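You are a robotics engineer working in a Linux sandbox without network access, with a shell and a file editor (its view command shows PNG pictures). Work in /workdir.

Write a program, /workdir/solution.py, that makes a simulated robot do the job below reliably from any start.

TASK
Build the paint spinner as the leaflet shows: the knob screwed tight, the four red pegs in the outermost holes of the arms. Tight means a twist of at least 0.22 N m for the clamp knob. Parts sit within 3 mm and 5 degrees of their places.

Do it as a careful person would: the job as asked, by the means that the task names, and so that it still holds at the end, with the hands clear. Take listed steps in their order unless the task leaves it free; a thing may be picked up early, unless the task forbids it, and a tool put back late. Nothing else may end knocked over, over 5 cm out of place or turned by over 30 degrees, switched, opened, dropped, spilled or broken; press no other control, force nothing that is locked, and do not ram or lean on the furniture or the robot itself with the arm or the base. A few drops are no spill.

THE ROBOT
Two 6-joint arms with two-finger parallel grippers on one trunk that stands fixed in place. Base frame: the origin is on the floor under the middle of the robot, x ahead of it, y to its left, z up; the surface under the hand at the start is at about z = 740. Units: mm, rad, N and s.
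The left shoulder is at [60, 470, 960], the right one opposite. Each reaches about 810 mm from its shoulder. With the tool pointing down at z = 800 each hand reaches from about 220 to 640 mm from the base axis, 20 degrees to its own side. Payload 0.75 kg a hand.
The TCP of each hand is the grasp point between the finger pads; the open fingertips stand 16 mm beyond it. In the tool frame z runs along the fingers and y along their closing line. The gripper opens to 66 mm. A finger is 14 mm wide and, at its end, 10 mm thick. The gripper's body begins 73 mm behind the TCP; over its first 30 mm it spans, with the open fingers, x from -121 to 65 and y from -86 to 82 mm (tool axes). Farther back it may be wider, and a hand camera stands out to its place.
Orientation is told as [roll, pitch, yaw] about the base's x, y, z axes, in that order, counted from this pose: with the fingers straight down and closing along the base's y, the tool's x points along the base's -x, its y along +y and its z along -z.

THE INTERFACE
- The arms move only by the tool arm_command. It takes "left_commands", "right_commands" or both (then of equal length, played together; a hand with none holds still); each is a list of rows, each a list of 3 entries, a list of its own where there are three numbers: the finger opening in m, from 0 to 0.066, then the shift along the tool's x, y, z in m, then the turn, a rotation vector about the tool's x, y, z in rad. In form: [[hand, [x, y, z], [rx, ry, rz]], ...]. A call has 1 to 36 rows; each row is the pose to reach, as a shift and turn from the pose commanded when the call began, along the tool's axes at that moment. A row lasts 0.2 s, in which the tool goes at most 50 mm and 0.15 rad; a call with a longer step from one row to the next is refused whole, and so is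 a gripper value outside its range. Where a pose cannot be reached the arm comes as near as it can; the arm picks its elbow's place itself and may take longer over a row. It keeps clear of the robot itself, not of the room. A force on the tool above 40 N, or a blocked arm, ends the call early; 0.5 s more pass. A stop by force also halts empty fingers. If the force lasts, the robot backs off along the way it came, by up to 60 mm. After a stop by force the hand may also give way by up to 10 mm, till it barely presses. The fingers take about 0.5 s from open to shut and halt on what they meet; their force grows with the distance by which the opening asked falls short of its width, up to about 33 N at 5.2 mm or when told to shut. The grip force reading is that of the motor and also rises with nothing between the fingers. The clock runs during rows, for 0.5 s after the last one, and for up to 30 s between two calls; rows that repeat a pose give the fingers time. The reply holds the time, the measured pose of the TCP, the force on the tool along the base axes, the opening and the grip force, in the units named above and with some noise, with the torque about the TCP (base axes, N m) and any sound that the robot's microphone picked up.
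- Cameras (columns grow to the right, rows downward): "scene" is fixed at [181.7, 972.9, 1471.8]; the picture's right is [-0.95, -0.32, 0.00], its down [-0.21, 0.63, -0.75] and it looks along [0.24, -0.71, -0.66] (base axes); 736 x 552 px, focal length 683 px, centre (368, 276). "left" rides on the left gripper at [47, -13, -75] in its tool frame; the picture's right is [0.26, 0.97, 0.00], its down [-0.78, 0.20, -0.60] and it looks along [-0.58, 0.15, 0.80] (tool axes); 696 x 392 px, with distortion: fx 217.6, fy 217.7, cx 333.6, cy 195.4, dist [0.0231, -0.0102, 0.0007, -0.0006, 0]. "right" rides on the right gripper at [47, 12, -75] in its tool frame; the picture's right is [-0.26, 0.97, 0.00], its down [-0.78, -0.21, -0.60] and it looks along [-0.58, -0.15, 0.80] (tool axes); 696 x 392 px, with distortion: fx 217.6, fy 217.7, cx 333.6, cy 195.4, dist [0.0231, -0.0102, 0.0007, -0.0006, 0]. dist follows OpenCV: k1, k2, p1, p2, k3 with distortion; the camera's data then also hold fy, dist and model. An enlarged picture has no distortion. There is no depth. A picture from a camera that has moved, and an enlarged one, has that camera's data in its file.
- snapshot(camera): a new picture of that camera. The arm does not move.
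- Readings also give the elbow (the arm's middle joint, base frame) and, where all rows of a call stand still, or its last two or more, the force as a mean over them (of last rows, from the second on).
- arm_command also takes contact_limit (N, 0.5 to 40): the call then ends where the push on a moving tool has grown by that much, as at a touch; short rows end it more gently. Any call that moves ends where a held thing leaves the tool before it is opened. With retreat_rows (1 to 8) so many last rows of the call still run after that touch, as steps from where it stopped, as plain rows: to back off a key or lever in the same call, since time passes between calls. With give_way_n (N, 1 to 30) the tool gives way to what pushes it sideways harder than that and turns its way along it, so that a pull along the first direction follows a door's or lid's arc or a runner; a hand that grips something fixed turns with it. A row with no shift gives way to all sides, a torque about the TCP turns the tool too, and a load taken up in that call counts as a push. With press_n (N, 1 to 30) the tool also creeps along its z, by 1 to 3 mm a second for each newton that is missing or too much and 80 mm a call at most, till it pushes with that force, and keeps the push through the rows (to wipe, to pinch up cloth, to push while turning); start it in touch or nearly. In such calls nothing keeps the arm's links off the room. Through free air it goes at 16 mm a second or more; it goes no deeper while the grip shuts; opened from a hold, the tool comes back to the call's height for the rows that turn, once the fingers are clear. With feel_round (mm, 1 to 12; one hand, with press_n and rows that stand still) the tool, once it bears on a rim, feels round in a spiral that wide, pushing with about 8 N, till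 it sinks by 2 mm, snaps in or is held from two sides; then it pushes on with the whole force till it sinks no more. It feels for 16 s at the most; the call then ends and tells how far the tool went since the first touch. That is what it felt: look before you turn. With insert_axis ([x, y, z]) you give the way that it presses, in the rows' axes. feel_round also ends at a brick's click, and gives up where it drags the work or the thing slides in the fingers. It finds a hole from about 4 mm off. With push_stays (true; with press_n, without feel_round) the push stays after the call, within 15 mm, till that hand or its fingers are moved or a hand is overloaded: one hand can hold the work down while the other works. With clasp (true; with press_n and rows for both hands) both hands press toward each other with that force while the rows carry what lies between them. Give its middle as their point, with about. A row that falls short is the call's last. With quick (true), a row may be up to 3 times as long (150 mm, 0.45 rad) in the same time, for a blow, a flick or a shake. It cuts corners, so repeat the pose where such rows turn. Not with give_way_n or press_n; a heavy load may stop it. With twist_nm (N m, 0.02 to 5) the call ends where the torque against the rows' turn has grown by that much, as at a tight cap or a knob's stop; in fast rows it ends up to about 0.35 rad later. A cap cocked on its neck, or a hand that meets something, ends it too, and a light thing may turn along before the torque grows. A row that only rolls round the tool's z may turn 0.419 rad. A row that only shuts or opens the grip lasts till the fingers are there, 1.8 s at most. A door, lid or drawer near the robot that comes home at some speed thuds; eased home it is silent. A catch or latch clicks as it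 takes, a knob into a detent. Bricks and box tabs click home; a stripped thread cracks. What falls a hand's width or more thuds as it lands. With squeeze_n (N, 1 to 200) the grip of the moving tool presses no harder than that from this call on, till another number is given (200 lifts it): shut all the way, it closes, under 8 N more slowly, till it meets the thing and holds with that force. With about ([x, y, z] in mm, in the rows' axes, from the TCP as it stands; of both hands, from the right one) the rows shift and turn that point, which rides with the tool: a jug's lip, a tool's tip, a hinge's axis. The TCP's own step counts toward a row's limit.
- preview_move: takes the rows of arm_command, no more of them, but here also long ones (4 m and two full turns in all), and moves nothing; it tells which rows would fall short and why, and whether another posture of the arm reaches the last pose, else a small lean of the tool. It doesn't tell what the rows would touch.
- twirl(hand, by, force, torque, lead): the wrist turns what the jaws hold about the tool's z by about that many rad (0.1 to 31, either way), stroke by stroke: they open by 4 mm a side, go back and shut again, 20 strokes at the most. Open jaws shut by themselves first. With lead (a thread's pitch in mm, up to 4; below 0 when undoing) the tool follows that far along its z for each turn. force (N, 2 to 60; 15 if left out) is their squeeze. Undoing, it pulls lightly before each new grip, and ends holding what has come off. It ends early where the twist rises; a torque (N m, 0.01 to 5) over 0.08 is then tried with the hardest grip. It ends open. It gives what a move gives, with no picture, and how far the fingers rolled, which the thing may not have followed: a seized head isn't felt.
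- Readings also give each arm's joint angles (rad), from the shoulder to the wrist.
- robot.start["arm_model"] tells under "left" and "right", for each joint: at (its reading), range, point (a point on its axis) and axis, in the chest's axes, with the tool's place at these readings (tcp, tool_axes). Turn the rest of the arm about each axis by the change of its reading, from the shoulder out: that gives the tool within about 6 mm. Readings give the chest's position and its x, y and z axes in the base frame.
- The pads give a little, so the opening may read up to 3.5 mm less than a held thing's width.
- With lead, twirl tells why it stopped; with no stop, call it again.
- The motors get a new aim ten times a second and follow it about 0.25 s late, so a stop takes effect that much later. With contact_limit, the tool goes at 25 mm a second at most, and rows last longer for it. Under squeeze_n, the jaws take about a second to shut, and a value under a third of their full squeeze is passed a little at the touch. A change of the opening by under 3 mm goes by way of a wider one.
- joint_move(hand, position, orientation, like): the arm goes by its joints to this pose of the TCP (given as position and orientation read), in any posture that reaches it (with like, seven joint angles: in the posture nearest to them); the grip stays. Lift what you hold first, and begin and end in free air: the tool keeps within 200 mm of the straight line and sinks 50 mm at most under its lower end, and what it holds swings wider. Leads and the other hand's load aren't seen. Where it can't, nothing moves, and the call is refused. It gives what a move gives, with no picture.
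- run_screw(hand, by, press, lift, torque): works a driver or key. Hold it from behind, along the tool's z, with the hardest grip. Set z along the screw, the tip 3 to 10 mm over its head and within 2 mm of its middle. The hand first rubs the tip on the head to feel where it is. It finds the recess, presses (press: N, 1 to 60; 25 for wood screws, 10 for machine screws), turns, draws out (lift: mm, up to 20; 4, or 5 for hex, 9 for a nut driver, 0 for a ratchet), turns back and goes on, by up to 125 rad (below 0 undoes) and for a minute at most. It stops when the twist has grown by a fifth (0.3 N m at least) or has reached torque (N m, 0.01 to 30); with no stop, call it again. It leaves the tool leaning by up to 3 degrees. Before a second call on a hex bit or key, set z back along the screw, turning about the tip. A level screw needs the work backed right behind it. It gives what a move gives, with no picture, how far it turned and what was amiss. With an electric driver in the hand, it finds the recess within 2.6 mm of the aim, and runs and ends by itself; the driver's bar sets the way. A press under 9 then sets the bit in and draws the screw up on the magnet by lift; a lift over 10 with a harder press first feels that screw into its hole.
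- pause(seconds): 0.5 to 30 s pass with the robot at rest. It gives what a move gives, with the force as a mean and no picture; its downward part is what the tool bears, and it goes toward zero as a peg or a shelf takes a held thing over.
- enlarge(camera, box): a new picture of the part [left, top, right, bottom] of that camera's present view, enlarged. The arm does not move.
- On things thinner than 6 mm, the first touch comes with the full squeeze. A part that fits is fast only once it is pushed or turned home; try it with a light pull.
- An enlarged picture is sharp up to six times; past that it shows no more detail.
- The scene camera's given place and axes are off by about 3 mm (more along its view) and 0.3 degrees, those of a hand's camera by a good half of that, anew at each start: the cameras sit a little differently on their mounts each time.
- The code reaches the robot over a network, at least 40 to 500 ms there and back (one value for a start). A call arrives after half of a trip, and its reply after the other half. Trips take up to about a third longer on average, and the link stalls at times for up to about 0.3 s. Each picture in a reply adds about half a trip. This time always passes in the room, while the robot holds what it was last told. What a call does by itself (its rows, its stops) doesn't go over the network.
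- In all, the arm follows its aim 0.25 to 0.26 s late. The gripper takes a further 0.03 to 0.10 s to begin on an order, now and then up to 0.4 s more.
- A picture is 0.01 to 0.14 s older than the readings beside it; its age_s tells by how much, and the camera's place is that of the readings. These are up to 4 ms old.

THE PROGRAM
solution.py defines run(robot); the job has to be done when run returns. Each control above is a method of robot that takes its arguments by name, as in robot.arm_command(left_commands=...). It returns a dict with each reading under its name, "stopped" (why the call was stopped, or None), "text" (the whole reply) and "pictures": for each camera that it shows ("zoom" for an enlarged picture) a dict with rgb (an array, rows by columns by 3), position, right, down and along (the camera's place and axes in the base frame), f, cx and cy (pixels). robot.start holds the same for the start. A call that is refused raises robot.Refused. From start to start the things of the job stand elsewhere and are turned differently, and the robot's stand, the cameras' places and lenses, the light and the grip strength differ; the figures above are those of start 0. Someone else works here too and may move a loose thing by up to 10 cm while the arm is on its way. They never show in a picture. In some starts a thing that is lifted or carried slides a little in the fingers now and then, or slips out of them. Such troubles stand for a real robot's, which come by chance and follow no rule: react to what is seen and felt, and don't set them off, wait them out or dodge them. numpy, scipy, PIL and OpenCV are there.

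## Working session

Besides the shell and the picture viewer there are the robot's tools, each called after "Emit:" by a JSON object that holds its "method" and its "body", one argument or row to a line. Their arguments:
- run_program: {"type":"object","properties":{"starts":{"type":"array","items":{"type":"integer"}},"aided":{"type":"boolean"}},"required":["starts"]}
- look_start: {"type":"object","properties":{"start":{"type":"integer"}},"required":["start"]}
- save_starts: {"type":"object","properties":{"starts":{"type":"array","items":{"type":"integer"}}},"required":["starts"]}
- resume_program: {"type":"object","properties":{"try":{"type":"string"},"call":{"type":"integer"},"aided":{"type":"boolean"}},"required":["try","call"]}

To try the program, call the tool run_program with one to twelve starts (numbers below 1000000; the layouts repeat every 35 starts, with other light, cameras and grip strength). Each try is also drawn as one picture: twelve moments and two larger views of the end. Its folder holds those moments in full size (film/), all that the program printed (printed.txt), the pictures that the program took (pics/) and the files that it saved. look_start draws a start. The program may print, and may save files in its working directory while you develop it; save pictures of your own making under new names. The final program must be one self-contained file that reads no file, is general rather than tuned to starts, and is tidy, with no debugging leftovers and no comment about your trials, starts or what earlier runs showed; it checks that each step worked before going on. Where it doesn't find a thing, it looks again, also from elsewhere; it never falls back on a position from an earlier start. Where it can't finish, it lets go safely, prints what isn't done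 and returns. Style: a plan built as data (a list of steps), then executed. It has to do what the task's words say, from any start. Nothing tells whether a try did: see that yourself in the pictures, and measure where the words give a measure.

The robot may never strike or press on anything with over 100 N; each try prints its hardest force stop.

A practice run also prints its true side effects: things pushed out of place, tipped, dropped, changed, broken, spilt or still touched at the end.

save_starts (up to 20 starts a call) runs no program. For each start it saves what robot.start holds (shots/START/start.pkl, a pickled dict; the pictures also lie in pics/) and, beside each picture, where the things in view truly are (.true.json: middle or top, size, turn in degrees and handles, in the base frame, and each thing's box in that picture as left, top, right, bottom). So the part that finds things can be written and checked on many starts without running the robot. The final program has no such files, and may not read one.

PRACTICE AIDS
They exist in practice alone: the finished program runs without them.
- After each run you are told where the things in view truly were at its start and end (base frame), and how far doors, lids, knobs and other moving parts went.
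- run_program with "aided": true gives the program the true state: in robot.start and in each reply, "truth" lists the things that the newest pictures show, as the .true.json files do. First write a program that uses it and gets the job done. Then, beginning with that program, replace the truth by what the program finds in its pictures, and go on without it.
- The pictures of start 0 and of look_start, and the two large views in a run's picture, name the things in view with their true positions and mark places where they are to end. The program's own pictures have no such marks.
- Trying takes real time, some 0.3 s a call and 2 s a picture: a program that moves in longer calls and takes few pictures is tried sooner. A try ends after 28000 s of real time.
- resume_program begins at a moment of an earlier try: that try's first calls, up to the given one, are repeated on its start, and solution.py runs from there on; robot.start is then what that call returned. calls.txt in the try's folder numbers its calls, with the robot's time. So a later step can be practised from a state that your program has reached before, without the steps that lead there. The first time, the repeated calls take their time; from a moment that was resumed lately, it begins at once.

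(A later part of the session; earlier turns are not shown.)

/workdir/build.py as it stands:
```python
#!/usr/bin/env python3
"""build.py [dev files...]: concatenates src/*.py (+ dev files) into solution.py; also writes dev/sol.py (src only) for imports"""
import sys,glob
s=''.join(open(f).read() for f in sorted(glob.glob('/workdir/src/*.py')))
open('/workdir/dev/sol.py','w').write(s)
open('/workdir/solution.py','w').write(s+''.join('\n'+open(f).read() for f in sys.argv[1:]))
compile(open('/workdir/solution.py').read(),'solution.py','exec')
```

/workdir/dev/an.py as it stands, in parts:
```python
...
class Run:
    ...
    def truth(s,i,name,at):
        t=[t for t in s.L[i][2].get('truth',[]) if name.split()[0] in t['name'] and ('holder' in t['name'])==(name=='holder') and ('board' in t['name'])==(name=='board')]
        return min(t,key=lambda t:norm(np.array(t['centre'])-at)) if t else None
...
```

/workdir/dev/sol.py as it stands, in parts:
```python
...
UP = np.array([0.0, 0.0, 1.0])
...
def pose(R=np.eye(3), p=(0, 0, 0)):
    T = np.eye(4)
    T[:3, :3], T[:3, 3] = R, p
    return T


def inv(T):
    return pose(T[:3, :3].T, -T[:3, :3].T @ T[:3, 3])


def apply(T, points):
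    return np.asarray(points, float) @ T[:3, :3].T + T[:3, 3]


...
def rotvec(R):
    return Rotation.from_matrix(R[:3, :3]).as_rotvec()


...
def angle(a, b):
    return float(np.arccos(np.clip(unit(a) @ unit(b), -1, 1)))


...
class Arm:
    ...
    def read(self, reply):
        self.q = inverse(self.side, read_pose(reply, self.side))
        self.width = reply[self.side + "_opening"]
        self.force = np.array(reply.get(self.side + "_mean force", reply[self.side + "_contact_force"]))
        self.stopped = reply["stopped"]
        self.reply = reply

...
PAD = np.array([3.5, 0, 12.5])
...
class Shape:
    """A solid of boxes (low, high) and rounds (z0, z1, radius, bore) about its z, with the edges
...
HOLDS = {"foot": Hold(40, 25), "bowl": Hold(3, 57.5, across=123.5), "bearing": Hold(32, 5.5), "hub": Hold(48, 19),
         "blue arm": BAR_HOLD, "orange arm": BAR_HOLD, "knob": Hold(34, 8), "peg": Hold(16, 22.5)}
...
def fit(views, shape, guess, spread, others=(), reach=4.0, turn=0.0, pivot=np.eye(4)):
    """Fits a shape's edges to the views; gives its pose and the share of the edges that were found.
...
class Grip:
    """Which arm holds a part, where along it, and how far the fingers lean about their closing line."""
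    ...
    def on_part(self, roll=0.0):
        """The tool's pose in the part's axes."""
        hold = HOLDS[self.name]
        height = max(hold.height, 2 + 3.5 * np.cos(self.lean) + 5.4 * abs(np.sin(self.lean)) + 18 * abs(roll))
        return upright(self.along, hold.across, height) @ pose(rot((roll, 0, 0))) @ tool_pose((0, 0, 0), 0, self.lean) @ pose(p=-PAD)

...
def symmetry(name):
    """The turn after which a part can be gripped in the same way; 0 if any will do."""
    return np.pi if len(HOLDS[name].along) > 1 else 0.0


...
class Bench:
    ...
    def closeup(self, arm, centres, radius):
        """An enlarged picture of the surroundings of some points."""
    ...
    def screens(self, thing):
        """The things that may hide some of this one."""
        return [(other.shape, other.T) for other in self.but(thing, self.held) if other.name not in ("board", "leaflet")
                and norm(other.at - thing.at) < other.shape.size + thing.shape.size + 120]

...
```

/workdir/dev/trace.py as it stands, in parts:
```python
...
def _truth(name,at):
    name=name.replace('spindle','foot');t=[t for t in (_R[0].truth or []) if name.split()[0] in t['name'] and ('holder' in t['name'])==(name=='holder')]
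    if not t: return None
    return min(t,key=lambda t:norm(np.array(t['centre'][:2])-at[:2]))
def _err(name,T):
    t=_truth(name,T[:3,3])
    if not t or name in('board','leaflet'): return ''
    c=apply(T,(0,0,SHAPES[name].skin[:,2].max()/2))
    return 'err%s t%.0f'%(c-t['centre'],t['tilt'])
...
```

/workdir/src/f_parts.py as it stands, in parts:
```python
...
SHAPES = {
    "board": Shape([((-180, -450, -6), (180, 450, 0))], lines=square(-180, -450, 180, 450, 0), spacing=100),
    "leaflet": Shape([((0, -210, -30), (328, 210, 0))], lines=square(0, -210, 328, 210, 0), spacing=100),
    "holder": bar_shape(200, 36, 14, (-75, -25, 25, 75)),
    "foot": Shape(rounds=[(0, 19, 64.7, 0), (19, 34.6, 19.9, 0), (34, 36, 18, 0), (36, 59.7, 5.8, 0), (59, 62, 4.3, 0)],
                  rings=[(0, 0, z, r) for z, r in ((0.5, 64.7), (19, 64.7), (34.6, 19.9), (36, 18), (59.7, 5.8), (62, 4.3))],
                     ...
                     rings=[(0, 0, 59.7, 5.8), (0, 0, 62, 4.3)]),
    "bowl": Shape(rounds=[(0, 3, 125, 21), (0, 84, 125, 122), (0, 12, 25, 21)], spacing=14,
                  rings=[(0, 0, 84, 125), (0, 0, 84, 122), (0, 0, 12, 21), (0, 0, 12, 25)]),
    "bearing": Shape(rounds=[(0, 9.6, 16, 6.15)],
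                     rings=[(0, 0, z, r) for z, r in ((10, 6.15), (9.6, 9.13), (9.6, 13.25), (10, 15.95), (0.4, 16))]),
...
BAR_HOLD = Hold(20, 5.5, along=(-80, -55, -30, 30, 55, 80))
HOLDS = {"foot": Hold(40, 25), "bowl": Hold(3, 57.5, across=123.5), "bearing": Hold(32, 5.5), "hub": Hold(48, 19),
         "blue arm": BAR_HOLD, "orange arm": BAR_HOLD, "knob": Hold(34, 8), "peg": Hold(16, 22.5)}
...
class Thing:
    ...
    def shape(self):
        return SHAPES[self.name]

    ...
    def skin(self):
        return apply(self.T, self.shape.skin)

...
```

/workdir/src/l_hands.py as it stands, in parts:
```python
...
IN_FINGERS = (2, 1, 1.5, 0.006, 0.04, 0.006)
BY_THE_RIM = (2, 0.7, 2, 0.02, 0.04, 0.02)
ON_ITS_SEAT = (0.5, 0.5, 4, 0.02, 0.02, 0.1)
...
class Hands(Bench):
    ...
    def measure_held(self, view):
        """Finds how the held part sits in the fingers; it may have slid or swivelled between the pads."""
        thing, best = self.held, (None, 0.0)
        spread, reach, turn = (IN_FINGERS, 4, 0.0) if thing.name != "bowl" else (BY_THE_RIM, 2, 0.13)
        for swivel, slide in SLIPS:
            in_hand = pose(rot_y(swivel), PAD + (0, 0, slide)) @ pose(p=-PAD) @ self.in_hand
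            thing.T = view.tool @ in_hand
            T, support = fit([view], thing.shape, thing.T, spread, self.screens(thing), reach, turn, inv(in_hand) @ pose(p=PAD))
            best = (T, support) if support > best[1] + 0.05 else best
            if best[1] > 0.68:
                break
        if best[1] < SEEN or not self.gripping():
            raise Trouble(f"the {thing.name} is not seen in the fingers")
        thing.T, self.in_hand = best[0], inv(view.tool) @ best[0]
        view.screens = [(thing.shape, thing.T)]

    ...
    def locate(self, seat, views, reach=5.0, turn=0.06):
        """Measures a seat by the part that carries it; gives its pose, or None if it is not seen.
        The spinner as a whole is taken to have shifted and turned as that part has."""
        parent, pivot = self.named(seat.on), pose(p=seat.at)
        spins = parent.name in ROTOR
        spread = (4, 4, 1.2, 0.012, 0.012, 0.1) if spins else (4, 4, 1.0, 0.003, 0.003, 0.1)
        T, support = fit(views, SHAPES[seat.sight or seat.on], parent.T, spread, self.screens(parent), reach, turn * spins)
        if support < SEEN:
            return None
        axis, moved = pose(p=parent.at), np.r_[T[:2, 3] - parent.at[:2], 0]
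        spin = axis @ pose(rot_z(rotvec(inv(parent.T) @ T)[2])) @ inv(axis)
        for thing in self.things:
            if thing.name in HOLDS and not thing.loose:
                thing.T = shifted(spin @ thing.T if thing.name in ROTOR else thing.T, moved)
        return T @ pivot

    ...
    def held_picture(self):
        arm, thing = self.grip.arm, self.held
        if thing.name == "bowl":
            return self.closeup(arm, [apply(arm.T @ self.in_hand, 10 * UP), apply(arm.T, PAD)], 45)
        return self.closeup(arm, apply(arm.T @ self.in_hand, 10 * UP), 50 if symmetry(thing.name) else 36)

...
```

```bash
cd /workdir && cat tmp/t.py; ls runs/026_start4 runs/026_start22; head -50 runs/026_start4/printed.txt
```

```text
import sys;sys.path.insert(0,'dev')
from tcol import *
from tfit import sheet,draw
A,V,Z=loadcal(6);t=[t for t in things(6) if t['name']=='hub'][0];print(t);T=tpose(t)
vs=[v for v in V if v.shows(apply(T,[(0,0,30)]),1)[0]];print([(v.arm.side,int(norm(v.eye-T[:3,3]))) for v in vs])
ims=[]
for v in vs[:8]:
    u=v.project(apply(T,(0,0,25))).astype(int);im=cv2.copyMakeBorder(v.rgb[...,::-1],60,60,60,60,0)[u[1]:u[1]+120,u[0]:u[0]+120];ims.append(cv2.resize(im,(300,300),interpolation=cv2.INTER_CUBIC))
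sheet(ims,4)
for s in range(24):
    print(s,[(t['name'],t['centre'][:2],t['tilt'],t['foot_top_z'][0]) for t in things(s) if t['tilt']>2 or t['foot_top_z'][0]<744 and t['name'] not in('board','leaflet')])
runs/026_start22:
calib.pkl
calls.txt
film
film.png
fits.pkl
log.pkl
pics
printed.txt
solution.py

runs/026_start4:
calib.pkl
calls.txt
film
film.png
fits.pkl
log.pkl
pics
printed.txt
solution.py
  36  slide foot[410. 181. 747.]
  36   take foot[410. 181. 747.] l0/-0.00(0.0)@[410. 181.]
  52  take bowl[423. 463. 745.] l0/-0.00(0.0)@[423. 463.]
  57   find bowl[423. 463. 745.]
  60   TROUBLE the bowl was not where it had been
put the bowl on the foot: the bowl was not where it had been
  60  take bowl[361. 453. 747.] l0/-0.00(0.0)@[361. 453.]
  74  seat bowl(0, 0, 22) l0/-0.00(0.0)@[402. 200.]
  94   lower off [1.7 0.7 6. ] F [3.2 2.7 6.3] w 4.0
  95   sits False [1.3 0.7 6.3] tilt 0.8
 111   lower off [-0.2  0.4 10.2] F [1.1 0.  4. ] w 4.0
 112   sits False [-1.3  0.5 10.3] tilt 0.1
 142   lower off [-0.6 -3.1 -2.8] F [ 1.6 -3.6  0.9] w 3.9
 143   sits True [ 0.2 -1.4  0.7] tilt 0.3
 146   check_seated bowl[402. 197. 768.] bowl(0, 0, 22)
 147    sits True [0.5 1.8 1.4] tilt 0.5
 147  take bearing[303.   2. 746.] l0/-0.00(0.7)@[303.   2.]
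 160  seat bearing(0, 0, 36) l0/-0.00(0.7)@[402. 198.]
 193   lower off [ 0.5 -0.8  0.3] F [ 1.3 -1.9  2.8] w 30.6
 194   sits True [ 0.1 -2.  -1.3] tilt 3.8
 197   check_seated bearing[402. 199. 782.] bearing(0, 0, 36)
 198    sits True [ 0.3 -1.  -0.3] tilt 2.2
 198  take hub[ 311. -156.  746.] l0/0.45(1.0)@[ 311. -156.]
 212  seat hub(0, 0, 40) l0/0.45(0.8)@[401. 201.]
 228   lower off [ 0.7 -0.6 -1. ] F [ 2.2 -0.1  1.7] w 47.4
 229   sits True [ 0.2 -1.1  0.1] tilt 0.4
 232   check_seated hub[402. 200. 787.] hub(0, 0, 40)
 233    sits True [-0.1 -1.1 -0.4] tilt 0.7
 233  take blue arm[ 367. -145.  746.] l-30/0.45(1.1)@[ 367. -145.]
 246  seat blue arm(0, 0, 30) l-30/0.45(1.0)@[401. 200.]
 279   lower off [ 1.  -0.5  0.9] F [-3.   5.7 10.3] w 19.4
 280   sits True [-0.2 -1.8  0.1] tilt 2.1
 283   check_seated blue arm[402. 198. 816.] blue arm(0, 0, 30)
 284    sits True [-0.2 -0.4  0.3] tilt 0.6
 284  take orange arm[ 422. -144.  746.] r30/-0.00(0.0)@[ 422. -144.]
 298  stand r30/-0.00(0.0)@[342. -51.]
 305   lower off [1.2 0.9 2.7] F [0.6 1.  9.5] w 18.9
 309  take orange arm[342. -51. 747.] l-30/0.15(0.5)@[342. -51.]
 323  seat orange arm(0, 0, 0) l-30/0.15(0.5)@[401. 198.]
 345   lower off [0.9 0.2 5.7] F [0.2 1.4 6.7] w 19.0
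 346   sits False [ 1.2 -0.8  5.7] tilt 0.6
 377   lower off [ 1.3  0.5 -0.5] F [-0.9  0.4 12.3] w 19.0
 378   sits True [ 0.1 -1.1  0.3] tilt 0.7
 381   check_seated orange arm[403. 200. 816.] orange arm(0, 0, 0)
 382    sits True [-0.5  0.3  0.6] tilt 0.7
 382  take knob[ 335. -299.  746.] r0/-0.00(0.0)@[ 335. -299.]
 396  stand r0/-0.00(0.0)@[254. -52.]
 404   lower off [ 0.7 -0.7  2.7] F [-0.5 -2.4 10.5] w 32.8
 408  take knob[253. -53. 747.] l0/-0.00(0.1)@[253. -53.]
 422  seat knob(0, 0, 49) l0/-0.00(0.1)@[402. 200.]
```

View /workdir/tmp/a.png

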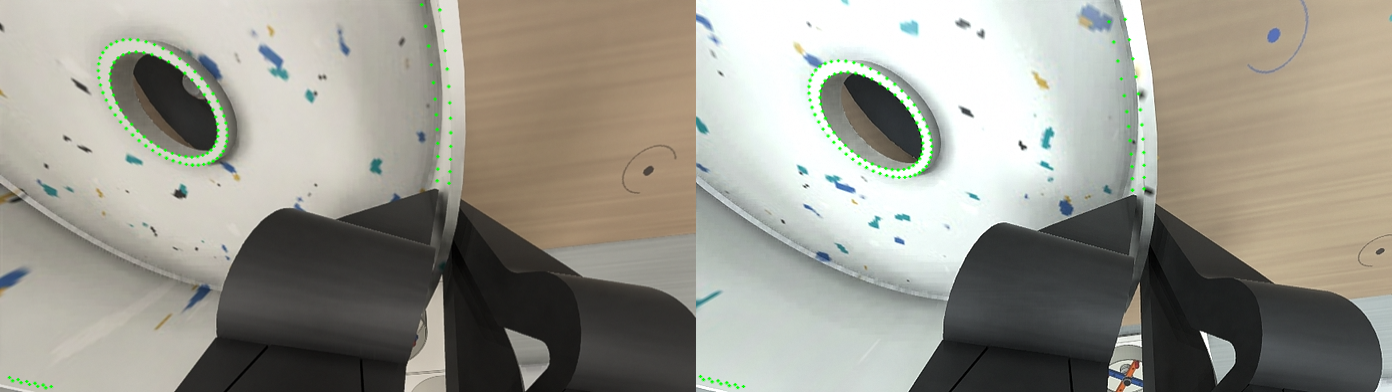

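```bash
cd /workdir && cat > tmp/t.py <<'E'
import sys;sys.path.insert(0,'dev')
from an import *
COL=Shape(rounds=[(0,12,25,21)],rings=[(0,0,12,21),(0,0,12,25)])
ims=[]
for run in ('026_start4','026_start22'):
    r=Run(run)
    for n,name,g,T,q,v in r.F:
        if name=='bowl' and 66<n<150:
            view=r.view(n)
            if view.width>10: 
                t=r.truth(n,'bowl',T[:3,3]);print(n,'free',apply(T,(0,0,42))-t['centre']);continue
            t=r.truth(n,'bowl',T[:3,3])
            grip=Grip(view.arm,'bowl',0,0);ih=inv(grip.on_part())
            T2,s=fit([view],COL,view.tool@ih,(2,0.5,2,0.02,0.03,0.02),(),2,0.13,inv(ih)@pose(p=PAD))
            print(run,n,'%.2f'%s,'err',apply(T2,(0,0,42))-t['centre'],'tilt %.1f'%np.degrees(angle(T2[:3,2],UP)),t['tilt'],'z',T2[2,3],t['foot_top_z'],'inhand',apply(inv(view.tool),apply(T2,(0,0,0))), np.degrees(rotvec(inv(view.tool@ih)@T2)))
    for n,name,g,T,q,v in r.F:
        if name in('foot','spindle') and 36<n<200:
            t=r.truth(n,'foot',T[:3,3]);print(n,name,'%.2f'%q,apply(T,(0,0,31))-t['centre'])
E
./build.py && python3 tmp/t.py
```

```text
67 free [-3.7 -0.9  0.4]
026_start4 76 0.96 err [-2.1 -3.4 -3.6] tilt 0.6 0 z 816.3787357402892 [818.0, 905.0] inhand [  -4.6 -124.8   72.8] [0.1 0.2 4.1]
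026_start4 76 0.96 err [-2.1 -3.4 -3.6] tilt 0.6 0 z 816.3787357402892 [818.0, 905.0] inhand [  -4.6 -124.8   72.8] [0.1 0.2 4.1]
026_start4 76 0.96 err [-2.1 -3.4 -3.6] tilt 0.6 0 z 816.3787357402892 [818.0, 905.0] inhand [  -4.6 -124.8   72.8] [0.1 0.2 4.1]
026_start4 76 0.96 err [-2.1 -3.4 -3.6] tilt 0.6 0 z 816.3787357402892 [818.0, 905.0] inhand [  -4.6 -124.8   72.8] [0.1 0.2 4.1]
026_start4 76 0.96 err [-2.1 -3.4 -3.6] tilt 0.6 0 z 816.3787357402892 [818.0, 905.0] inhand [  -4.6 -124.8   72.8] [0.1 0.2 4.1]
026_start4 76 0.96 err [-2.1 -3.4 -3.6] tilt 0.6 0 z 816.3787357402892 [818.0, 905.0] inhand [  -4.6 -124.8   72.8] [0.1 0.2 4.1]
026_start4 76 0.96 err [-2.1 -3.4 -3.6] tilt 0.6 0 z 816.3787357402892 [818.0, 905.0] inhand [  -4.6 -124.8   72.8] [0.1 0.2 4.1]
026_start4 76 0.96 err [-2.1 -3.4 -3.6] tilt 0.6 0 z 816.3787357402892 [818.0, 905.0] inhand [  -4.6 -124.8   72.8] [0.1 0.2 4.1]
026_start4 76 0.96 err [-2.1 -3.4 -3.6] tilt 0.6 0 z 816.3787357402892 [818.0, 905.0] inhand [  -4.6 -124.8   72.8] [0.1 0.2 4.1]
026_start4 82 0.99 err [-2.2 -3.8 -3.4] tilt 5.8 6 z 780.8047785160753 [768.0, 884.0] inhand [  -4.8 -124.7   72.7] [0.3 0.1 4.1]
026_start4 82 0.99 err [-2.2 -3.8 -3.4] tilt 5.8 6 z 780.8047785160753 [768.0, 884.0] inhand [  -4.8 -124.7   72.7] [0.3 0.1 4.1]
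026_start4 82 0.99 err [-2.2 -3.8 -3.4] tilt 5.8 6 z 780.8047785160753 [768.0, 884.0] inhand [  -4.8 -124.7   72.7] [0.3 0.1 4.1]
026_start4 82 0.99 err [-2.2 -3.8 -3.4] tilt 5.8 6 z 780.8047785160753 [768.0, 884.0] inhand [  -4.8 -124.7   72.7] [0.3 0.1 4.1]
026_start4 82 0.99 err [-2.2 -3.8 -3.4] tilt 5.8 6 z 780.8047785160753 [768.0, 884.0] inhand [  -4.8 -124.7   72.7] [0.3 0.1 4.1]
026_start4 82 0.99 err [-2.2 -3.8 -3.4] tilt 5.8 6 z 780.8047785160753 [768.0, 884.0] inhand [  -4.8 -124.7   72.7] [0.3 0.1 4.1]
026_start4 82 0.99 err [-2.2 -3.8 -3.4] tilt 5.8 6 z 780.8047785160753 [768.0, 884.0] inhand [  -4.8 -124.7   72.7] [0.3 0.1 4.1]
026_start4 82 0.99 err [-2.2 -3.8 -3.4] tilt 5.8 6 z 780.8047785160753 [768.0, 884.0] inhand [  -4.8 -124.7   72.7] [0.3 0.1 4.1]
026_start4 82 0.99 err [-2.2 -3.8 -3.4] tilt 5.8 6 z 780.8047785160753 [768.0, 884.0] inhand [  -4.8 -124.7   72.7] [0.3 0.1 4.1]
026_start4 84 0.99 err [-2.5 -3.7 -3.5] tilt 4.4 4 z 781.596236500931 [772.0, 881.0] inhand [  -4.9 -124.8   72.8] [0.2 0.1 4.2]
026_start4 84 0.99 err [-2.5 -3.7 -3.5] tilt 4.4 4 z 781.596236500931 [772.0, 881.0] inhand [  -4.9 -124.8   72.8] [0.2 0.1 4.2]
026_start4 84 0.99 err [-2.5 -3.7 -3.5] tilt 4.4 4 z 781.596236500931 [772.0, 881.0] inhand [  -4.9 -124.8   72.8] [0.2 0.1 4.2]
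026_start4 84 0.99 err [-2.5 -3.7 -3.5] tilt 4.4 4 z 781.596236500931 [772.0, 881.0] inhand [  -4.9 -124.8   72.8] [0.2 0.1 4.2]
026_start4 84 0.99 err [-2.5 -3.7 -3.5] tilt 4.4 4 z 781.596236500931 [772.0, 881.0] inhand [  -4.9 -124.8   72.8] [0.2 0.1 4.2]
026_start4 84 0.99 err [-2.5 -3.7 -3.5] tilt 4.4 4 z 781.596236500931 [772.0, 881.0] inhand [  -4.9 -124.8   72.8] [0.2 0.1 4.2]
026_start4 84 0.99 err [-2.5 -3.7 -3.5] tilt 4.4 4 z 781.596236500931 [772.0, 881.0] inhand [  -4.9 -124.8   72.8] [0.2 0.1 4.2]
026_start4 84 0.99 err [-2.5 -3.7 -3.5] tilt 4.4 4 z 781.596236500931 [772.0, 881.0] inhand [  -4.9 -124.8   72.8] [0.2 0.1 4.2]
026_start4 84 0.99 err [-2.5 -3.7 -3.5] tilt 4.4 4 z 781.596236500931 [772.0, 881.0] inhand [  -4.9 -124.8   72.8] [0.2 0.1 4.2]
026_start4 88 0.99 err [-2.1 -3.1 -2.8] tilt 4.8 5 z 781.3661242851789 [771.0, 882.0] inhand [  -4.9 -124.8   72.8] [0.2 0.1 4.2]
026_start4 88 0.99 err [-2.1 -3.1 -2.8] tilt 4.8 5 z 781.3661242851789 [771.0, 882.0] inhand [  -4.9 -124.8   72.8] [0.2 0.1 4.2]
026_start4 88 0.99 err [-2.1 -3.1 -2.8] tilt 4.8 5 z 781.3661242851789 [771.0, 882.0] inhand [  -4.9 -124.8   72.8] [0.2 0.1 4.2]
026_start4 88 0.99 err [-2.1 -3.1 -2.8] tilt 4.8 5 z 781.3661242851789 [771.0, 882.0] inhand [  -4.9 -124.8   72.8] [0.2 0.1 4.2]
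026_start4 88 0.99 err [-2.1 -3.1 -2.8] tilt 4.8 5 z 781.3661242851789 [771.0, 882.0] inhand [  -4.9 -124.8   72.8] [0.2 0.1 4.2]
026_start4 88 0.99 err [-2.1 -3.1 -2.8] tilt 4.8 5 z 781.3661242851789 [771.0, 882.0] inhand [  -4.9 -124.8   72.8] [0.2 0.1 4.2]
026_start4 88 0.99 err [-2.1 -3.1 -2.8] tilt 4.8 5 z 781.3661242851789 [771.0, 882.0] inhand [  -4.9 -124.8   72.8] [0.2 0.1 4.2]
026_start4 88 0.99 err [-2.1 -3.1 -2.8] tilt 4.8 5 z 781.3661242851789 [771.0, 882.0] inhand [  -4.9 -124.8   72.8] [0.2 0.1 4.2]
026_start4 88 0.99 err [-2.1 -3.1 -2.8] tilt 4.8 5 z 781.3661242851789 [771.0, 882.0] inhand [  -4.9 -124.8   72.8] [0.2 0.1 4.2]
026_start4 95 0.94 err [-2.6 -3.2 -3.5] tilt 3.9 4 z 768.6230810937283 [760.0, 868.0] inhand [  -4.3 -125.5   71.8] [-0.3 -0.1  3.9]
026_start4 95 0.94 err [-2.6 -3.2 -3.5] tilt 3.9 4 z 768.6230810937283 [760.0, 868.0] inhand [  -4.3 -125.5   71.8] [-0.3 -0.1  3.9]
026_start4 95 0.94 err [-2.6 -3.2 -3.5] tilt 3.9 4 z 768.6230810937283 [760.0, 868.0] inhand [  -4.3 -125.5   71.8] [-0.3 -0.1  3.9]
026_start4 95 0.94 err [-2.6 -3.2 -3.5] tilt 3.9 4 z 768.6230810937283 [760.0, 868.0] inhand [  -4.3 -125.5   71.8] [-0.3 -0.1  3.9]
026_start4 95 0.94 err [-2.6 -3.2 -3.5] tilt 3.9 4 z 768.6230810937283 [760.0, 868.0] inhand [  -4.3 -125.5   71.8] [-0.3 -0.1  3.9]
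026_start4 95 0.94 err [-2.6 -3.2 -3.5] tilt 3.9 4 z 768.6230810937283 [760.0, 868.0] inhand [  -4.3 -125.5   71.8] [-0.3 -0.1  3.9]
026_start4 95 0.94 err [-2.6 -3.2 -3.5] tilt 3.9 4 z 768.6230810937283 [760.0, 868.0] inhand [  -4.3 -125.5   71.8] [-0.3 -0.1  3.9]
026_start4 95 0.94 err [-2.6 -3.2 -3.5] tilt 3.9 4 z 768.6230810937283 [760.0, 868.0] inhand [  -4.3 -125.5   71.8] [-0.3 -0.1  3.9]
026_start4 95 0.94 err [-2.6 -3.2 -3.5] tilt 3.9 4 z 768.6230810937283 [760.0, 868.0] inhand [  -4.3 -125.5   71.8] [-0.3 -0.1  3.9]
026_start4 98 0.98 err [-2.  -3.4 -3. ] tilt 4.0 4 z 810.0722968885035 [802.0, 909.0] inhand [  -5.4 -124.7   72.7] [ 0.3 -0.3  4.2]
026_start4 98 0.98 err [-2.  -3.4 -3. ] tilt 4.0 4 z 810.0722968885035 [802.0, 909.0] inhand [  -5.4 -124.7   72.7] [ 0.3 -0.3  4.2]
026_start4 98 0.98 err [-2.  -3.4 -3. ] tilt 4.0 4 z 810.0722968885035 [802.0, 909.0] inhand [  -5.4 -124.7   72.7] [ 0.3 -0.3  4.2]
026_start4 98 0.98 err [-2.  -3.4 -3. ] tilt 4.0 4 z 810.0722968885035 [802.0, 909.0] inhand [  -5.4 -124.7   72.7] [ 0.3 -0.3  4.2]
026_start4 98 0.98 err [-2.  -3.4 -3. ] tilt 4.0 4 z 810.0722968885035 [802.0, 909.0] inhand [  -5.4 -124.7   72.7] [ 0.3 -0.3  4.2]
026_start4 98 0.98 err [-2.  -3.4 -3. ] tilt 4.0 4 z 810.0722968885035 [802.0, 909.0] inhand [  -5.4 -124.7   72.7] [ 0.3 -0.3  4.2]
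026_start4 98 0.98 err [-2.  -3.4 -3. ] tilt 4.0 4 z 810.0722968885035 [802.0, 909.0] inhand [  -5.4 -124.7   72.7] [ 0.3 -0.3  4.2]
026_start4 98 0.98 err [-2.  -3.4 -3. ] tilt 4.0 4 z 810.0722968885035 [802.0, 909.0] inhand [  -5.4 -124.7   72.7] [ 0.3 -0.3  4.2]
026_start4 98 0.98 err [-2.  -3.4 -3. ] tilt 4.0 4 z 810.0722968885035 [802.0, 909.0] inhand [  -5.4 -124.7   72.7] [ 0.3 -0.3  4.2]
026_start4 104 0.99 err [-2.5 -3.3 -3.1] tilt 1.7 2 z 784.9492727355188 [783.0, 878.0] inhand [  -5.4 -124.7   72.7] [ 0.3 -0.3  4.2]
026_start4 107 1.00 err [-1.9 -3.2 -3.3] tilt 0.6 1 z 787.664448678298 [789.0, 877.0] inhand [  -5.4 -124.8   72.8] [ 0.3 -0.3  4.2]
026_start4 112 0.92 err [-2.5 -3.4 -3.6] tilt 0.2 0 z 778.4355721133492 [781.0, 867.0] inhand [  -4.8 -125.2   72.3] [ 0.  -0.3  4. ]
026_start4 115 0.99 err [-2.6 -3.7 -3.4] tilt 0.3 0 z 816.5512838233927 [820.0, 905.0] inhand [  -5.2 -124.7   72.7] [ 0.3 -0.3  4.1]
026_start4 121 0.99 err [-1.9 -4.  -3.2] tilt 0.2 0 z 788.8116519791708 [791.0, 877.0] inhand [  -5.3 -124.8   72.8] [ 0.4 -0.4  4.1]
026_start4 126 1.00 err [-2.6 -3.7 -2.8] tilt 0.1 0 z 789.1680429562646 [791.0, 877.0] inhand [  -5.3 -124.7   72.7] [ 0.4 -0.3  4.1]
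026_start4 131 0.99 err [-1.7 -3.6 -3.7] tilt 0.2 0 z 789.304404896029 [791.0, 878.0] inhand [  -5.3 -124.8   72.8] [ 0.3 -0.3  4.2]
026_start4 134 1.00 err [-2.4 -3.1 -2.8] tilt 0.2 0 z 789.1813021564925 [792.0, 877.0] inhand [  -5.3 -124.7   72.7] [ 0.4 -0.3  4.1]
026_start4 143 0.90 err [-1.9 -3.5 -3.1] tilt 0.5 1 z 767.8730216110723 [769.0, 857.0] inhand [  -6.  -125.    72.4] [ 0.  -0.2  4.4]
147 free [-1.8 -0.4 -0.3]
39 foot 0.75 [-2.5 -0.   0.8]
41 foot 0.78 [-2.1  0.3  0.9]
43 foot 0.75 [-2.3  0.1  0.9]
52 foot 0.78 [-2.4  0.2  1.1]
76 foot 0.82 [-2.3  0.4  1.1]
82 foot 0.77 [-1.8  0.   0.3]
84 foot 0.72 [-1.9 -0.2  0.3]
88 foot 0.73 [-2.1 -0.5 -0.2]
95 foot 0.76 [-2.1 -1.7 -1.7]
98 foot 0.80 [-2.1 -1.3 -1. ]
104 foot 0.73 [-2.2 -0.3 -0.2]
107 foot 0.73 [-2.1 -0.2  0.3]
112 foot 0.75 [-2.3 -0.4 -0.1]
115 foot 0.87 [-2.1  0.6  0.9]
121 foot 0.79 [-2.3  1.2  1.5]
126 foot 0.81 [-2.3  1.3  1.7]
131 foot 0.77 [-2.2  1.2  1.8]
134 foot 0.79 [-2.2  1.5  1.7]
143 foot 0.75 [-2.2 -1.4 -1. ]
147 foot 0.74 [-2.3 -2.1 -1.7]
162 foot 0.54 [-2.9 -0.4 -2.2]
168 foot 0.61 [-2.9  0.1 -0.7]
173 foot 0.55 [-2.7  0.8  0.6]
178 foot 0.63 [-2.6  1.   1.3]
181 foot 0.65 [-2.7  1.1  1.1]
194 foot 0.67 [-2.7  1.   1.1]
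198 foot 0.59 [-2.7  1.1 -0.2]
026_start22 69 1.00 err [-1.7 -4.6 -3. ] tilt 1.0 1 z 817.9743116236065 [819.0, 907.0] inhand [  -8.8 -124.7   72.7] [0.1 0.2 5.3]
026_start22 69 1.00 err [-1.7 -4.6 -3. ] tilt 1.0 1 z 817.9743116236065 [819.0, 907.0] inhand [  -8.8 -124.7   72.7] [0.1 0.2 5.3]
026_start22 69 1.00 err [-1.7 -4.6 -3. ] tilt 1.0 1 z 817.9743116236065 [819.0, 907.0] inhand [  -8.8 -124.7   72.7] [0.1 0.2 5.3]
026_start22 69 1.00 err [-1.7 -4.6 -3. ] tilt 1.0 1 z 817.9743116236065 [819.0, 907.0] inhand [  -8.8 -124.7   72.7] [0.1 0.2 5.3]
026_start22 69 1.00 err [-1.7 -4.6 -3. ] tilt 1.0 1 z 817.9743116236065 [819.0, 907.0] inhand [  -8.8 -124.7   72.7] [0.1 0.2 5.3]
026_start22 69 1.00 err [-1.7 -4.6 -3. ] tilt 1.0 1 z 817.9743116236065 [819.0, 907.0] inhand [  -8.8 -124.7   72.7] [0.1 0.2 5.3]
026_start22 69 1.00 err [-1.7 -4.6 -3. ] tilt 1.0 1 z 817.9743116236065 [819.0, 907.0] inhand [  -8.8 -124.7   72.7] [0.1 0.2 5.3]
026_start22 69 1.00 err [-1.7 -4.6 -3. ] tilt 1.0 1 z 817.9743116236065 [819.0, 907.0] inhand [  -8.8 -124.7   72.7] [0.1 0.2 5.3]
026_start22 69 1.00 err [-1.7 -4.6 -3. ] tilt 1.0 1 z 817.9743116236065 [819.0, 907.0] inhand [  -8.8 -124.7   72.7] [0.1 0.2 5.3]
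026_start22 74 1.00 err [ 0.4 -3.7 -2.4] tilt 1.0 1 z 753.5737586505246 [753.0, 843.0] inhand [  -8.9 -124.4   72.5] [0.2 0.3 5.3]
026_start22 74 1.00 err [ 0.4 -3.7 -2.4] tilt 1.0 1 z 753.5737586505246 [753.0, 843.0] inhand [  -8.9 -124.4   72.5] [0.2 0.3 5.3]
026_start22 74 1.00 err [ 0.4 -3.7 -2.4] tilt 1.0 1 z 753.5737586505246 [753.0, 843.0] inhand [  -8.9 -124.4   72.5] [0.2 0.3 5.3]
026_start22 74 1.00 err [ 0.4 -3.7 -2.4] tilt 1.0 1 z 753.5737586505246 [753.0, 843.0] inhand [  -8.9 -124.4   72.5] [0.2 0.3 5.3]
026_start22 74 1.00 err [ 0.4 -3.7 -2.4] tilt 1.0 1 z 753.5737586505246 [753.0, 843.0] inhand [  -8.9 -124.4   72.5] [0.2 0.3 5.3]
026_start22 74 1.00 err [ 0.4 -3.7 -2.4] tilt 1.0 1 z 753.5737586505246 [753.0, 843.0] inhand [  -8.9 -124.4   72.5] [0.2 0.3 5.3]
026_start22 74 1.00 err [ 0.4 -3.7 -2.4] tilt 1.0 1 z 753.5737586505246 [753.0, 843.0] inhand [  -8.9 -124.4   72.5] [0.2 0.3 5.3]
026_start22 74 1.00 err [ 0.4 -3.7 -2.4] tilt 1.0 1 z 753.5737586505246 [753.0, 843.0] inhand [  -8.9 -124.4   72.5] [0.2 0.3 5.3]
026_start22 74 1.00 err [ 0.4 -3.7 -2.4] tilt 1.0 1 z 753.5737586505246 [753.0, 843.0] inhand [  -8.9 -124.4   72.5] [0.2 0.3 5.3]
82 free [-1.5 -1.7  0.1]
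87 free [-1.1 -1.9 -0. ]
89 free [-1.  -1.6 -0. ]
026_start22 96 0.97 err [-2.  -5.  -3.1] tilt 0.7 0 z 815.874372655739 [818.0, 904.0] inhand [  -3.2 -124.7   73.2] [0.2 0.2 2.5]
026_start22 96 0.97 err [-2.  -5.  -3.1] tilt 0.7 0 z 815.874372655739 [818.0, 904.0] inhand [  -3.2 -124.7   73.2] [0.2 0.2 2.5]
026_start22 96 0.97 err [-2.  -5.  -3.1] tilt 0.7 0 z 815.874372655739 [818.0, 904.0] inhand [  -3.2 -124.7   73.2] [0.2 0.2 2.5]
026_start22 96 0.97 err [-2.  -5.  -3.1] tilt 0.7 0 z 815.874372655739 [818.0, 904.0] inhand [  -3.2 -124.7   73.2] [0.2 0.2 2.5]
026_start22 96 0.97 err [-2.  -5.  -3.1] tilt 0.7 0 z 815.874372655739 [818.0, 904.0] inhand [  -3.2 -124.7   73.2] [0.2 0.2 2.5]
026_start22 96 0.97 err [-2.  -5.  -3.1] tilt 0.7 0 z 815.874372655739 [818.0, 904.0] inhand [  -3.2 -124.7   73.2] [0.2 0.2 2.5]
026_start22 96 0.97 err [-2.  -5.  -3.1] tilt 0.7 0 z 815.874372655739 [818.0, 904.0] inhand [  -3.2 -124.7   73.2] [0.2 0.2 2.5]
026_start22 96 0.97 err [-2.  -5.  -3.1] tilt 0.7 0 z 815.874372655739 [818.0, 904.0] inhand [  -3.2 -124.7   73.2] [0.2 0.2 2.5]
026_start22 96 0.97 err [-2.  -5.  -3.1] tilt 0.7 0 z 815.874372655739 [818.0, 904.0] inhand [  -3.2 -124.7   73.2] [0.2 0.2 2.5]
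026_start22 100 0.99 err [-2.2 -4.9 -3.3] tilt 0.9 1 z 783.7170904130701 [784.0, 874.0] inhand [  -3.2 -124.6   73.1] [0.3 0.2 2.5]
026_start22 100 0.99 err [-2.2 -4.9 -3.3] tilt 0.9 1 z 783.7170904130701 [784.0, 874.0] inhand [  -3.2 -124.6   73.1] [0.3 0.2 2.5]
026_start22 105 0.98 err [-2.2 -5.2 -3.7] tilt 1.7 2 z 786.308565726015 [783.0, 880.0] inhand [  -3.2 -124.7   73.2] [0.3 0.3 2.6]
026_start22 109 0.98 err [-1.8 -4.8 -2.8] tilt 1.6 2 z 787.1869399504126 [785.0, 880.0] inhand [  -3.2 -124.7   73.2] [0.3 0.2 2.6]
026_start22 118 0.89 err [-2.3 -4.7 -3.1] tilt 1.8 2 z 766.9361090583866 [765.0, 860.0] inhand [  -3.4 -125.1   72.8] [-0.1  0.2  2.6]
026_start22 118 0.89 err [-2.3 -4.7 -3.1] tilt 1.8 2 z 766.9361090583866 [765.0, 860.0] inhand [  -3.4 -125.1   72.8] [-0.1  0.2  2.6]
026_start22 118 0.89 err [-2.3 -4.7 -3.1] tilt 1.8 2 z 766.9361090583866 [765.0, 860.0] inhand [  -3.4 -125.1   72.8] [-0.1  0.2  2.6]
026_start22 118 0.89 err [-2.3 -4.7 -3.1] tilt 1.8 2 z 766.9361090583866 [765.0, 860.0] inhand [  -3.4 -125.1   72.8] [-0.1  0.2  2.6]
026_start22 118 0.89 err [-2.3 -4.7 -3.1] tilt 1.8 2 z 766.9361090583866 [765.0, 860.0] inhand [  -3.4 -125.1   72.8] [-0.1  0.2  2.6]
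026_start22 118 0.89 err [-2.3 -4.7 -3.1] tilt 1.8 2 z 766.9361090583866 [765.0, 860.0] inhand [  -3.4 -125.1   72.8] [-0.1  0.2  2.6]
026_start22 118 0.89 err [-2.3 -4.7 -3.1] tilt 1.8 2 z 766.9361090583866 [765.0, 860.0] inhand [  -3.4 -125.1   72.8] [-0.1  0.2  2.6]
026_start22 118 0.89 err [-2.3 -4.7 -3.1] tilt 1.8 2 z 766.9361090583866 [765.0, 860.0] inhand [  -3.4 -125.1   72.8] [-0.1  0.2  2.6]
026_start22 118 0.89 err [-2.3 -4.7 -3.1] tilt 1.8 2 z 766.9361090583866 [765.0, 860.0] inhand [  -3.4 -125.1   72.8] [-0.1  0.2  2.6]
122 free [-1.1 -1.7 -0.5]
39 foot 0.81 [-3.1 -2.4  0.9]
41 foot 0.80 [-2.7 -2.4  0.8]
43 foot 0.79 [-2.8 -2.5  1. ]
54 foot 0.83 [-1.6 -2.   0.7]
96 foot 0.82 [-1.6 -1.9  0.4]
100 foot 0.75 [-1.5 -2.3 -0.2]
105 foot 0.76 [-1.7 -2.5 -0.6]
109 foot 0.80 [-1.4 -2.4 -0.3]
118 foot 0.76 [-1.5 -3.8 -2.1]
122 foot 0.77 [-1.6 -4.  -2.5]
```

```bash
cd /workdir && cat > tmp/t.py <<'E'
import sys;sys.path.insert(0,'dev')
from an import *
HOLDS['bowl'].across=121.5
cases=[]
for run,ns,S in (('026_start4',(76,84,104,115,134,143),(-2.3,0.2,0.6)),('026_start22',(69,96,100,109,118),(-1.6,-2,0.5))):
    r=Run(run)
    for n in ns:
        v=r.view(n);cases.append((v,np.array(r.truth(n,'bowl',v.tool[:3,3])['centre'])+S))
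for ri,ro,z in((21,25,12),(20.5,24.5,12),(20.5,24,12),(20.3,24,12),(20.5,25,12),(21,24,12),(20.5,24.5,10)):
  COL=Shape(rounds=[(0,z,ro,ri)],rings=[(0,0,z,ri),(0,0,z,ro)])
  for sy in (0.5,5):
    E=[]
    for view,c in cases:
        ih=inv(Grip(view.arm,'bowl',0,0).on_part())
        T2,s=fit([view],COL,view.tool@ih,(2,sy,2,0.02,0.03,0.02),(),2,0.13,inv(ih)@pose(p=PAD))
        E.append(np.r_[apply(T2,(0,0,42))-c,s*10])
    print(ri,ro,z,sy,np.mean(E,0),np.std(E,0))
E
python3 tmp/t.py
```

```text
21 25 12 0.5 [-0.1 -3.  -3.5  9.5] [0.3 0.5 0.3 0.4]
21 25 12 5 [-0.3 -3.5 -3.9  9.7] [0.3 0.5 0.3 0.3]
20.5 24.5 12 0.5 [-0.2 -0.7 -1.   9.7] [0.2 0.5 0.3 0.4]
20.5 24.5 12 5 [-0.3 -0.9 -1.2  9.7] [0.2 0.5 0.3 0.3]
20.5 24 12 0.5 [-0.3  0.7  0.4  7.8] [0.2 0.5 0.3 0.4]
20.5 24 12 5 [-0.3  0.7  0.4  7.7] [0.2 0.5 0.3 0.4]
20.3 24 12 0.5 [-0.3  1.   0.8  9.6] [0.2 0.5 0.3 0.4]
20.3 24 12 5 [-0.3  1.   0.8  9.6] [0.2 0.5 0.3 0.4]
20.5 25 12 0.5 [ 0.1 -1.5 -1.6  7. ] [0.3 0.6 0.4 0.7]
20.5 25 12 5 [-0.4 -2.7 -3.2  7.4] [0.3 0.5 0.3 0.4]
21 24 12 0.5 [-0.2  1.   0.5  5.8] [0.3 0.7 0.6 0.7]
21 24 12 5 [-0.1  0.9  0.4  5.7] [0.5 0.9 0.8 0.6]
20.5 24.5 10 0.5 [-0.   0.3 -0.   6.9] [1.6 1.8 0.9 3.1]
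20.5 24.5 10 5 [0.1 0.7 0.4 7. ] [1.4 2.4 0.4 3. ]
```

```bash
cd /workdir && python3 - <<'E'
import re
def sub(f,a,b):
    s=open(f).read();assert s.count(a)==1,(f,a,s.count(a));open(f,'w').write(s.replace(a,b))
sub('src/f_parts.py','''    "bowl": Shape(rounds=[(0, 3, 125, 21), (0, 84, 125, 122), (0, 12, 25, 21)], spacing=14,
                  rings=[(0, 0, 84, 125), (0, 0, 84, 122), (0, 0, 12, 21), (0, 0, 12, 25)]),
''','''    "bowl": Shape(rounds=[(0, 3, 125, 20.4), (0, 84, 125, 122), (0, 12, 24.3, 20.4)], spacing=14,
                  rings=[(0, 0, 84, 125), (0, 0, 84, 122), (0, 0, 12, 20.4), (0, 0, 12, 24.3)]),
    "collar": Shape(rounds=[(0, 12, 24.3, 20.4)], rings=[(0, 0, 12, 20.4), (0, 0, 12, 24.3)]),
''')
sub('src/f_parts.py','across=123.5','across=122')
sub('src/l_hands.py','''        spread, reach, turn = (IN_FINGERS, 4, 0.0) if thing.name != "bowl" else (BY_THE_RIM, 2, 0.13)
''','''        shape, spread, reach, turn = (SHAPES["collar"], BY_THE_RIM, 2, 0.15) if thing.name == "bowl" else (
            thing.shape, IN_FINGERS, 4, 0.0)
''')
sub('src/l_hands.py','fit([view], thing.shape, thing.T, spread, self.screens(thing), reach, turn, inv(in_hand)','fit([view], shape, thing.T, spread, self.screens(thing), reach, turn, inv(in_hand)')
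sub('src/l_hands.py','BY_THE_RIM = (2, 0.7, 2, 0.02, 0.04, 0.02)','BY_THE_RIM = (2, 0.3, 2, 0.02, 0.03, 0.02)')
sub('src/l_hands.py','''        if thing.name == "bowl":
            return self.closeup(arm, [apply(arm.T @ self.in_hand, 10 * UP), apply(arm.T, PAD)], 45)
        return self.closeup(arm, apply(arm.T @ self.in_hand, 10 * UP), 50 if symmetry(thing.name) else 36)''','''        return self.closeup(arm, apply(arm.T @ self.in_hand, 10 * UP), 50 if thing.shape.radius > 30 else 36)''')
sub('src/l_hands.py','(4, 4, 1.0, 0.003, 0.003, 0.1)','(4, 4, 0.7, 0.003, 0.003, 0.1)')
sub('dev/trace.py',"name=name.replace('spindle','foot');","name=name.replace('spindle','foot').replace('collar','bowl');")
sub('dev/trace.py',"c=apply(T,(0,0,SHAPES[name].skin[:,2].max()/2))","c=apply(T,(0,0,SHAPES[name.replace('collar','bowl')].skin[:,2].max()/2))")
E
cat > dev/ed.py <<'E'
def sub(f,a,b):
    f='/workdir/'+f;s=open(f).read();assert s.count(a)==1,(f,a,s.count(a));open(f,'w').write(s.replace(a,b))
E
./build.py dev/rec.py dev/trace.py
```

```text
(no output)
```

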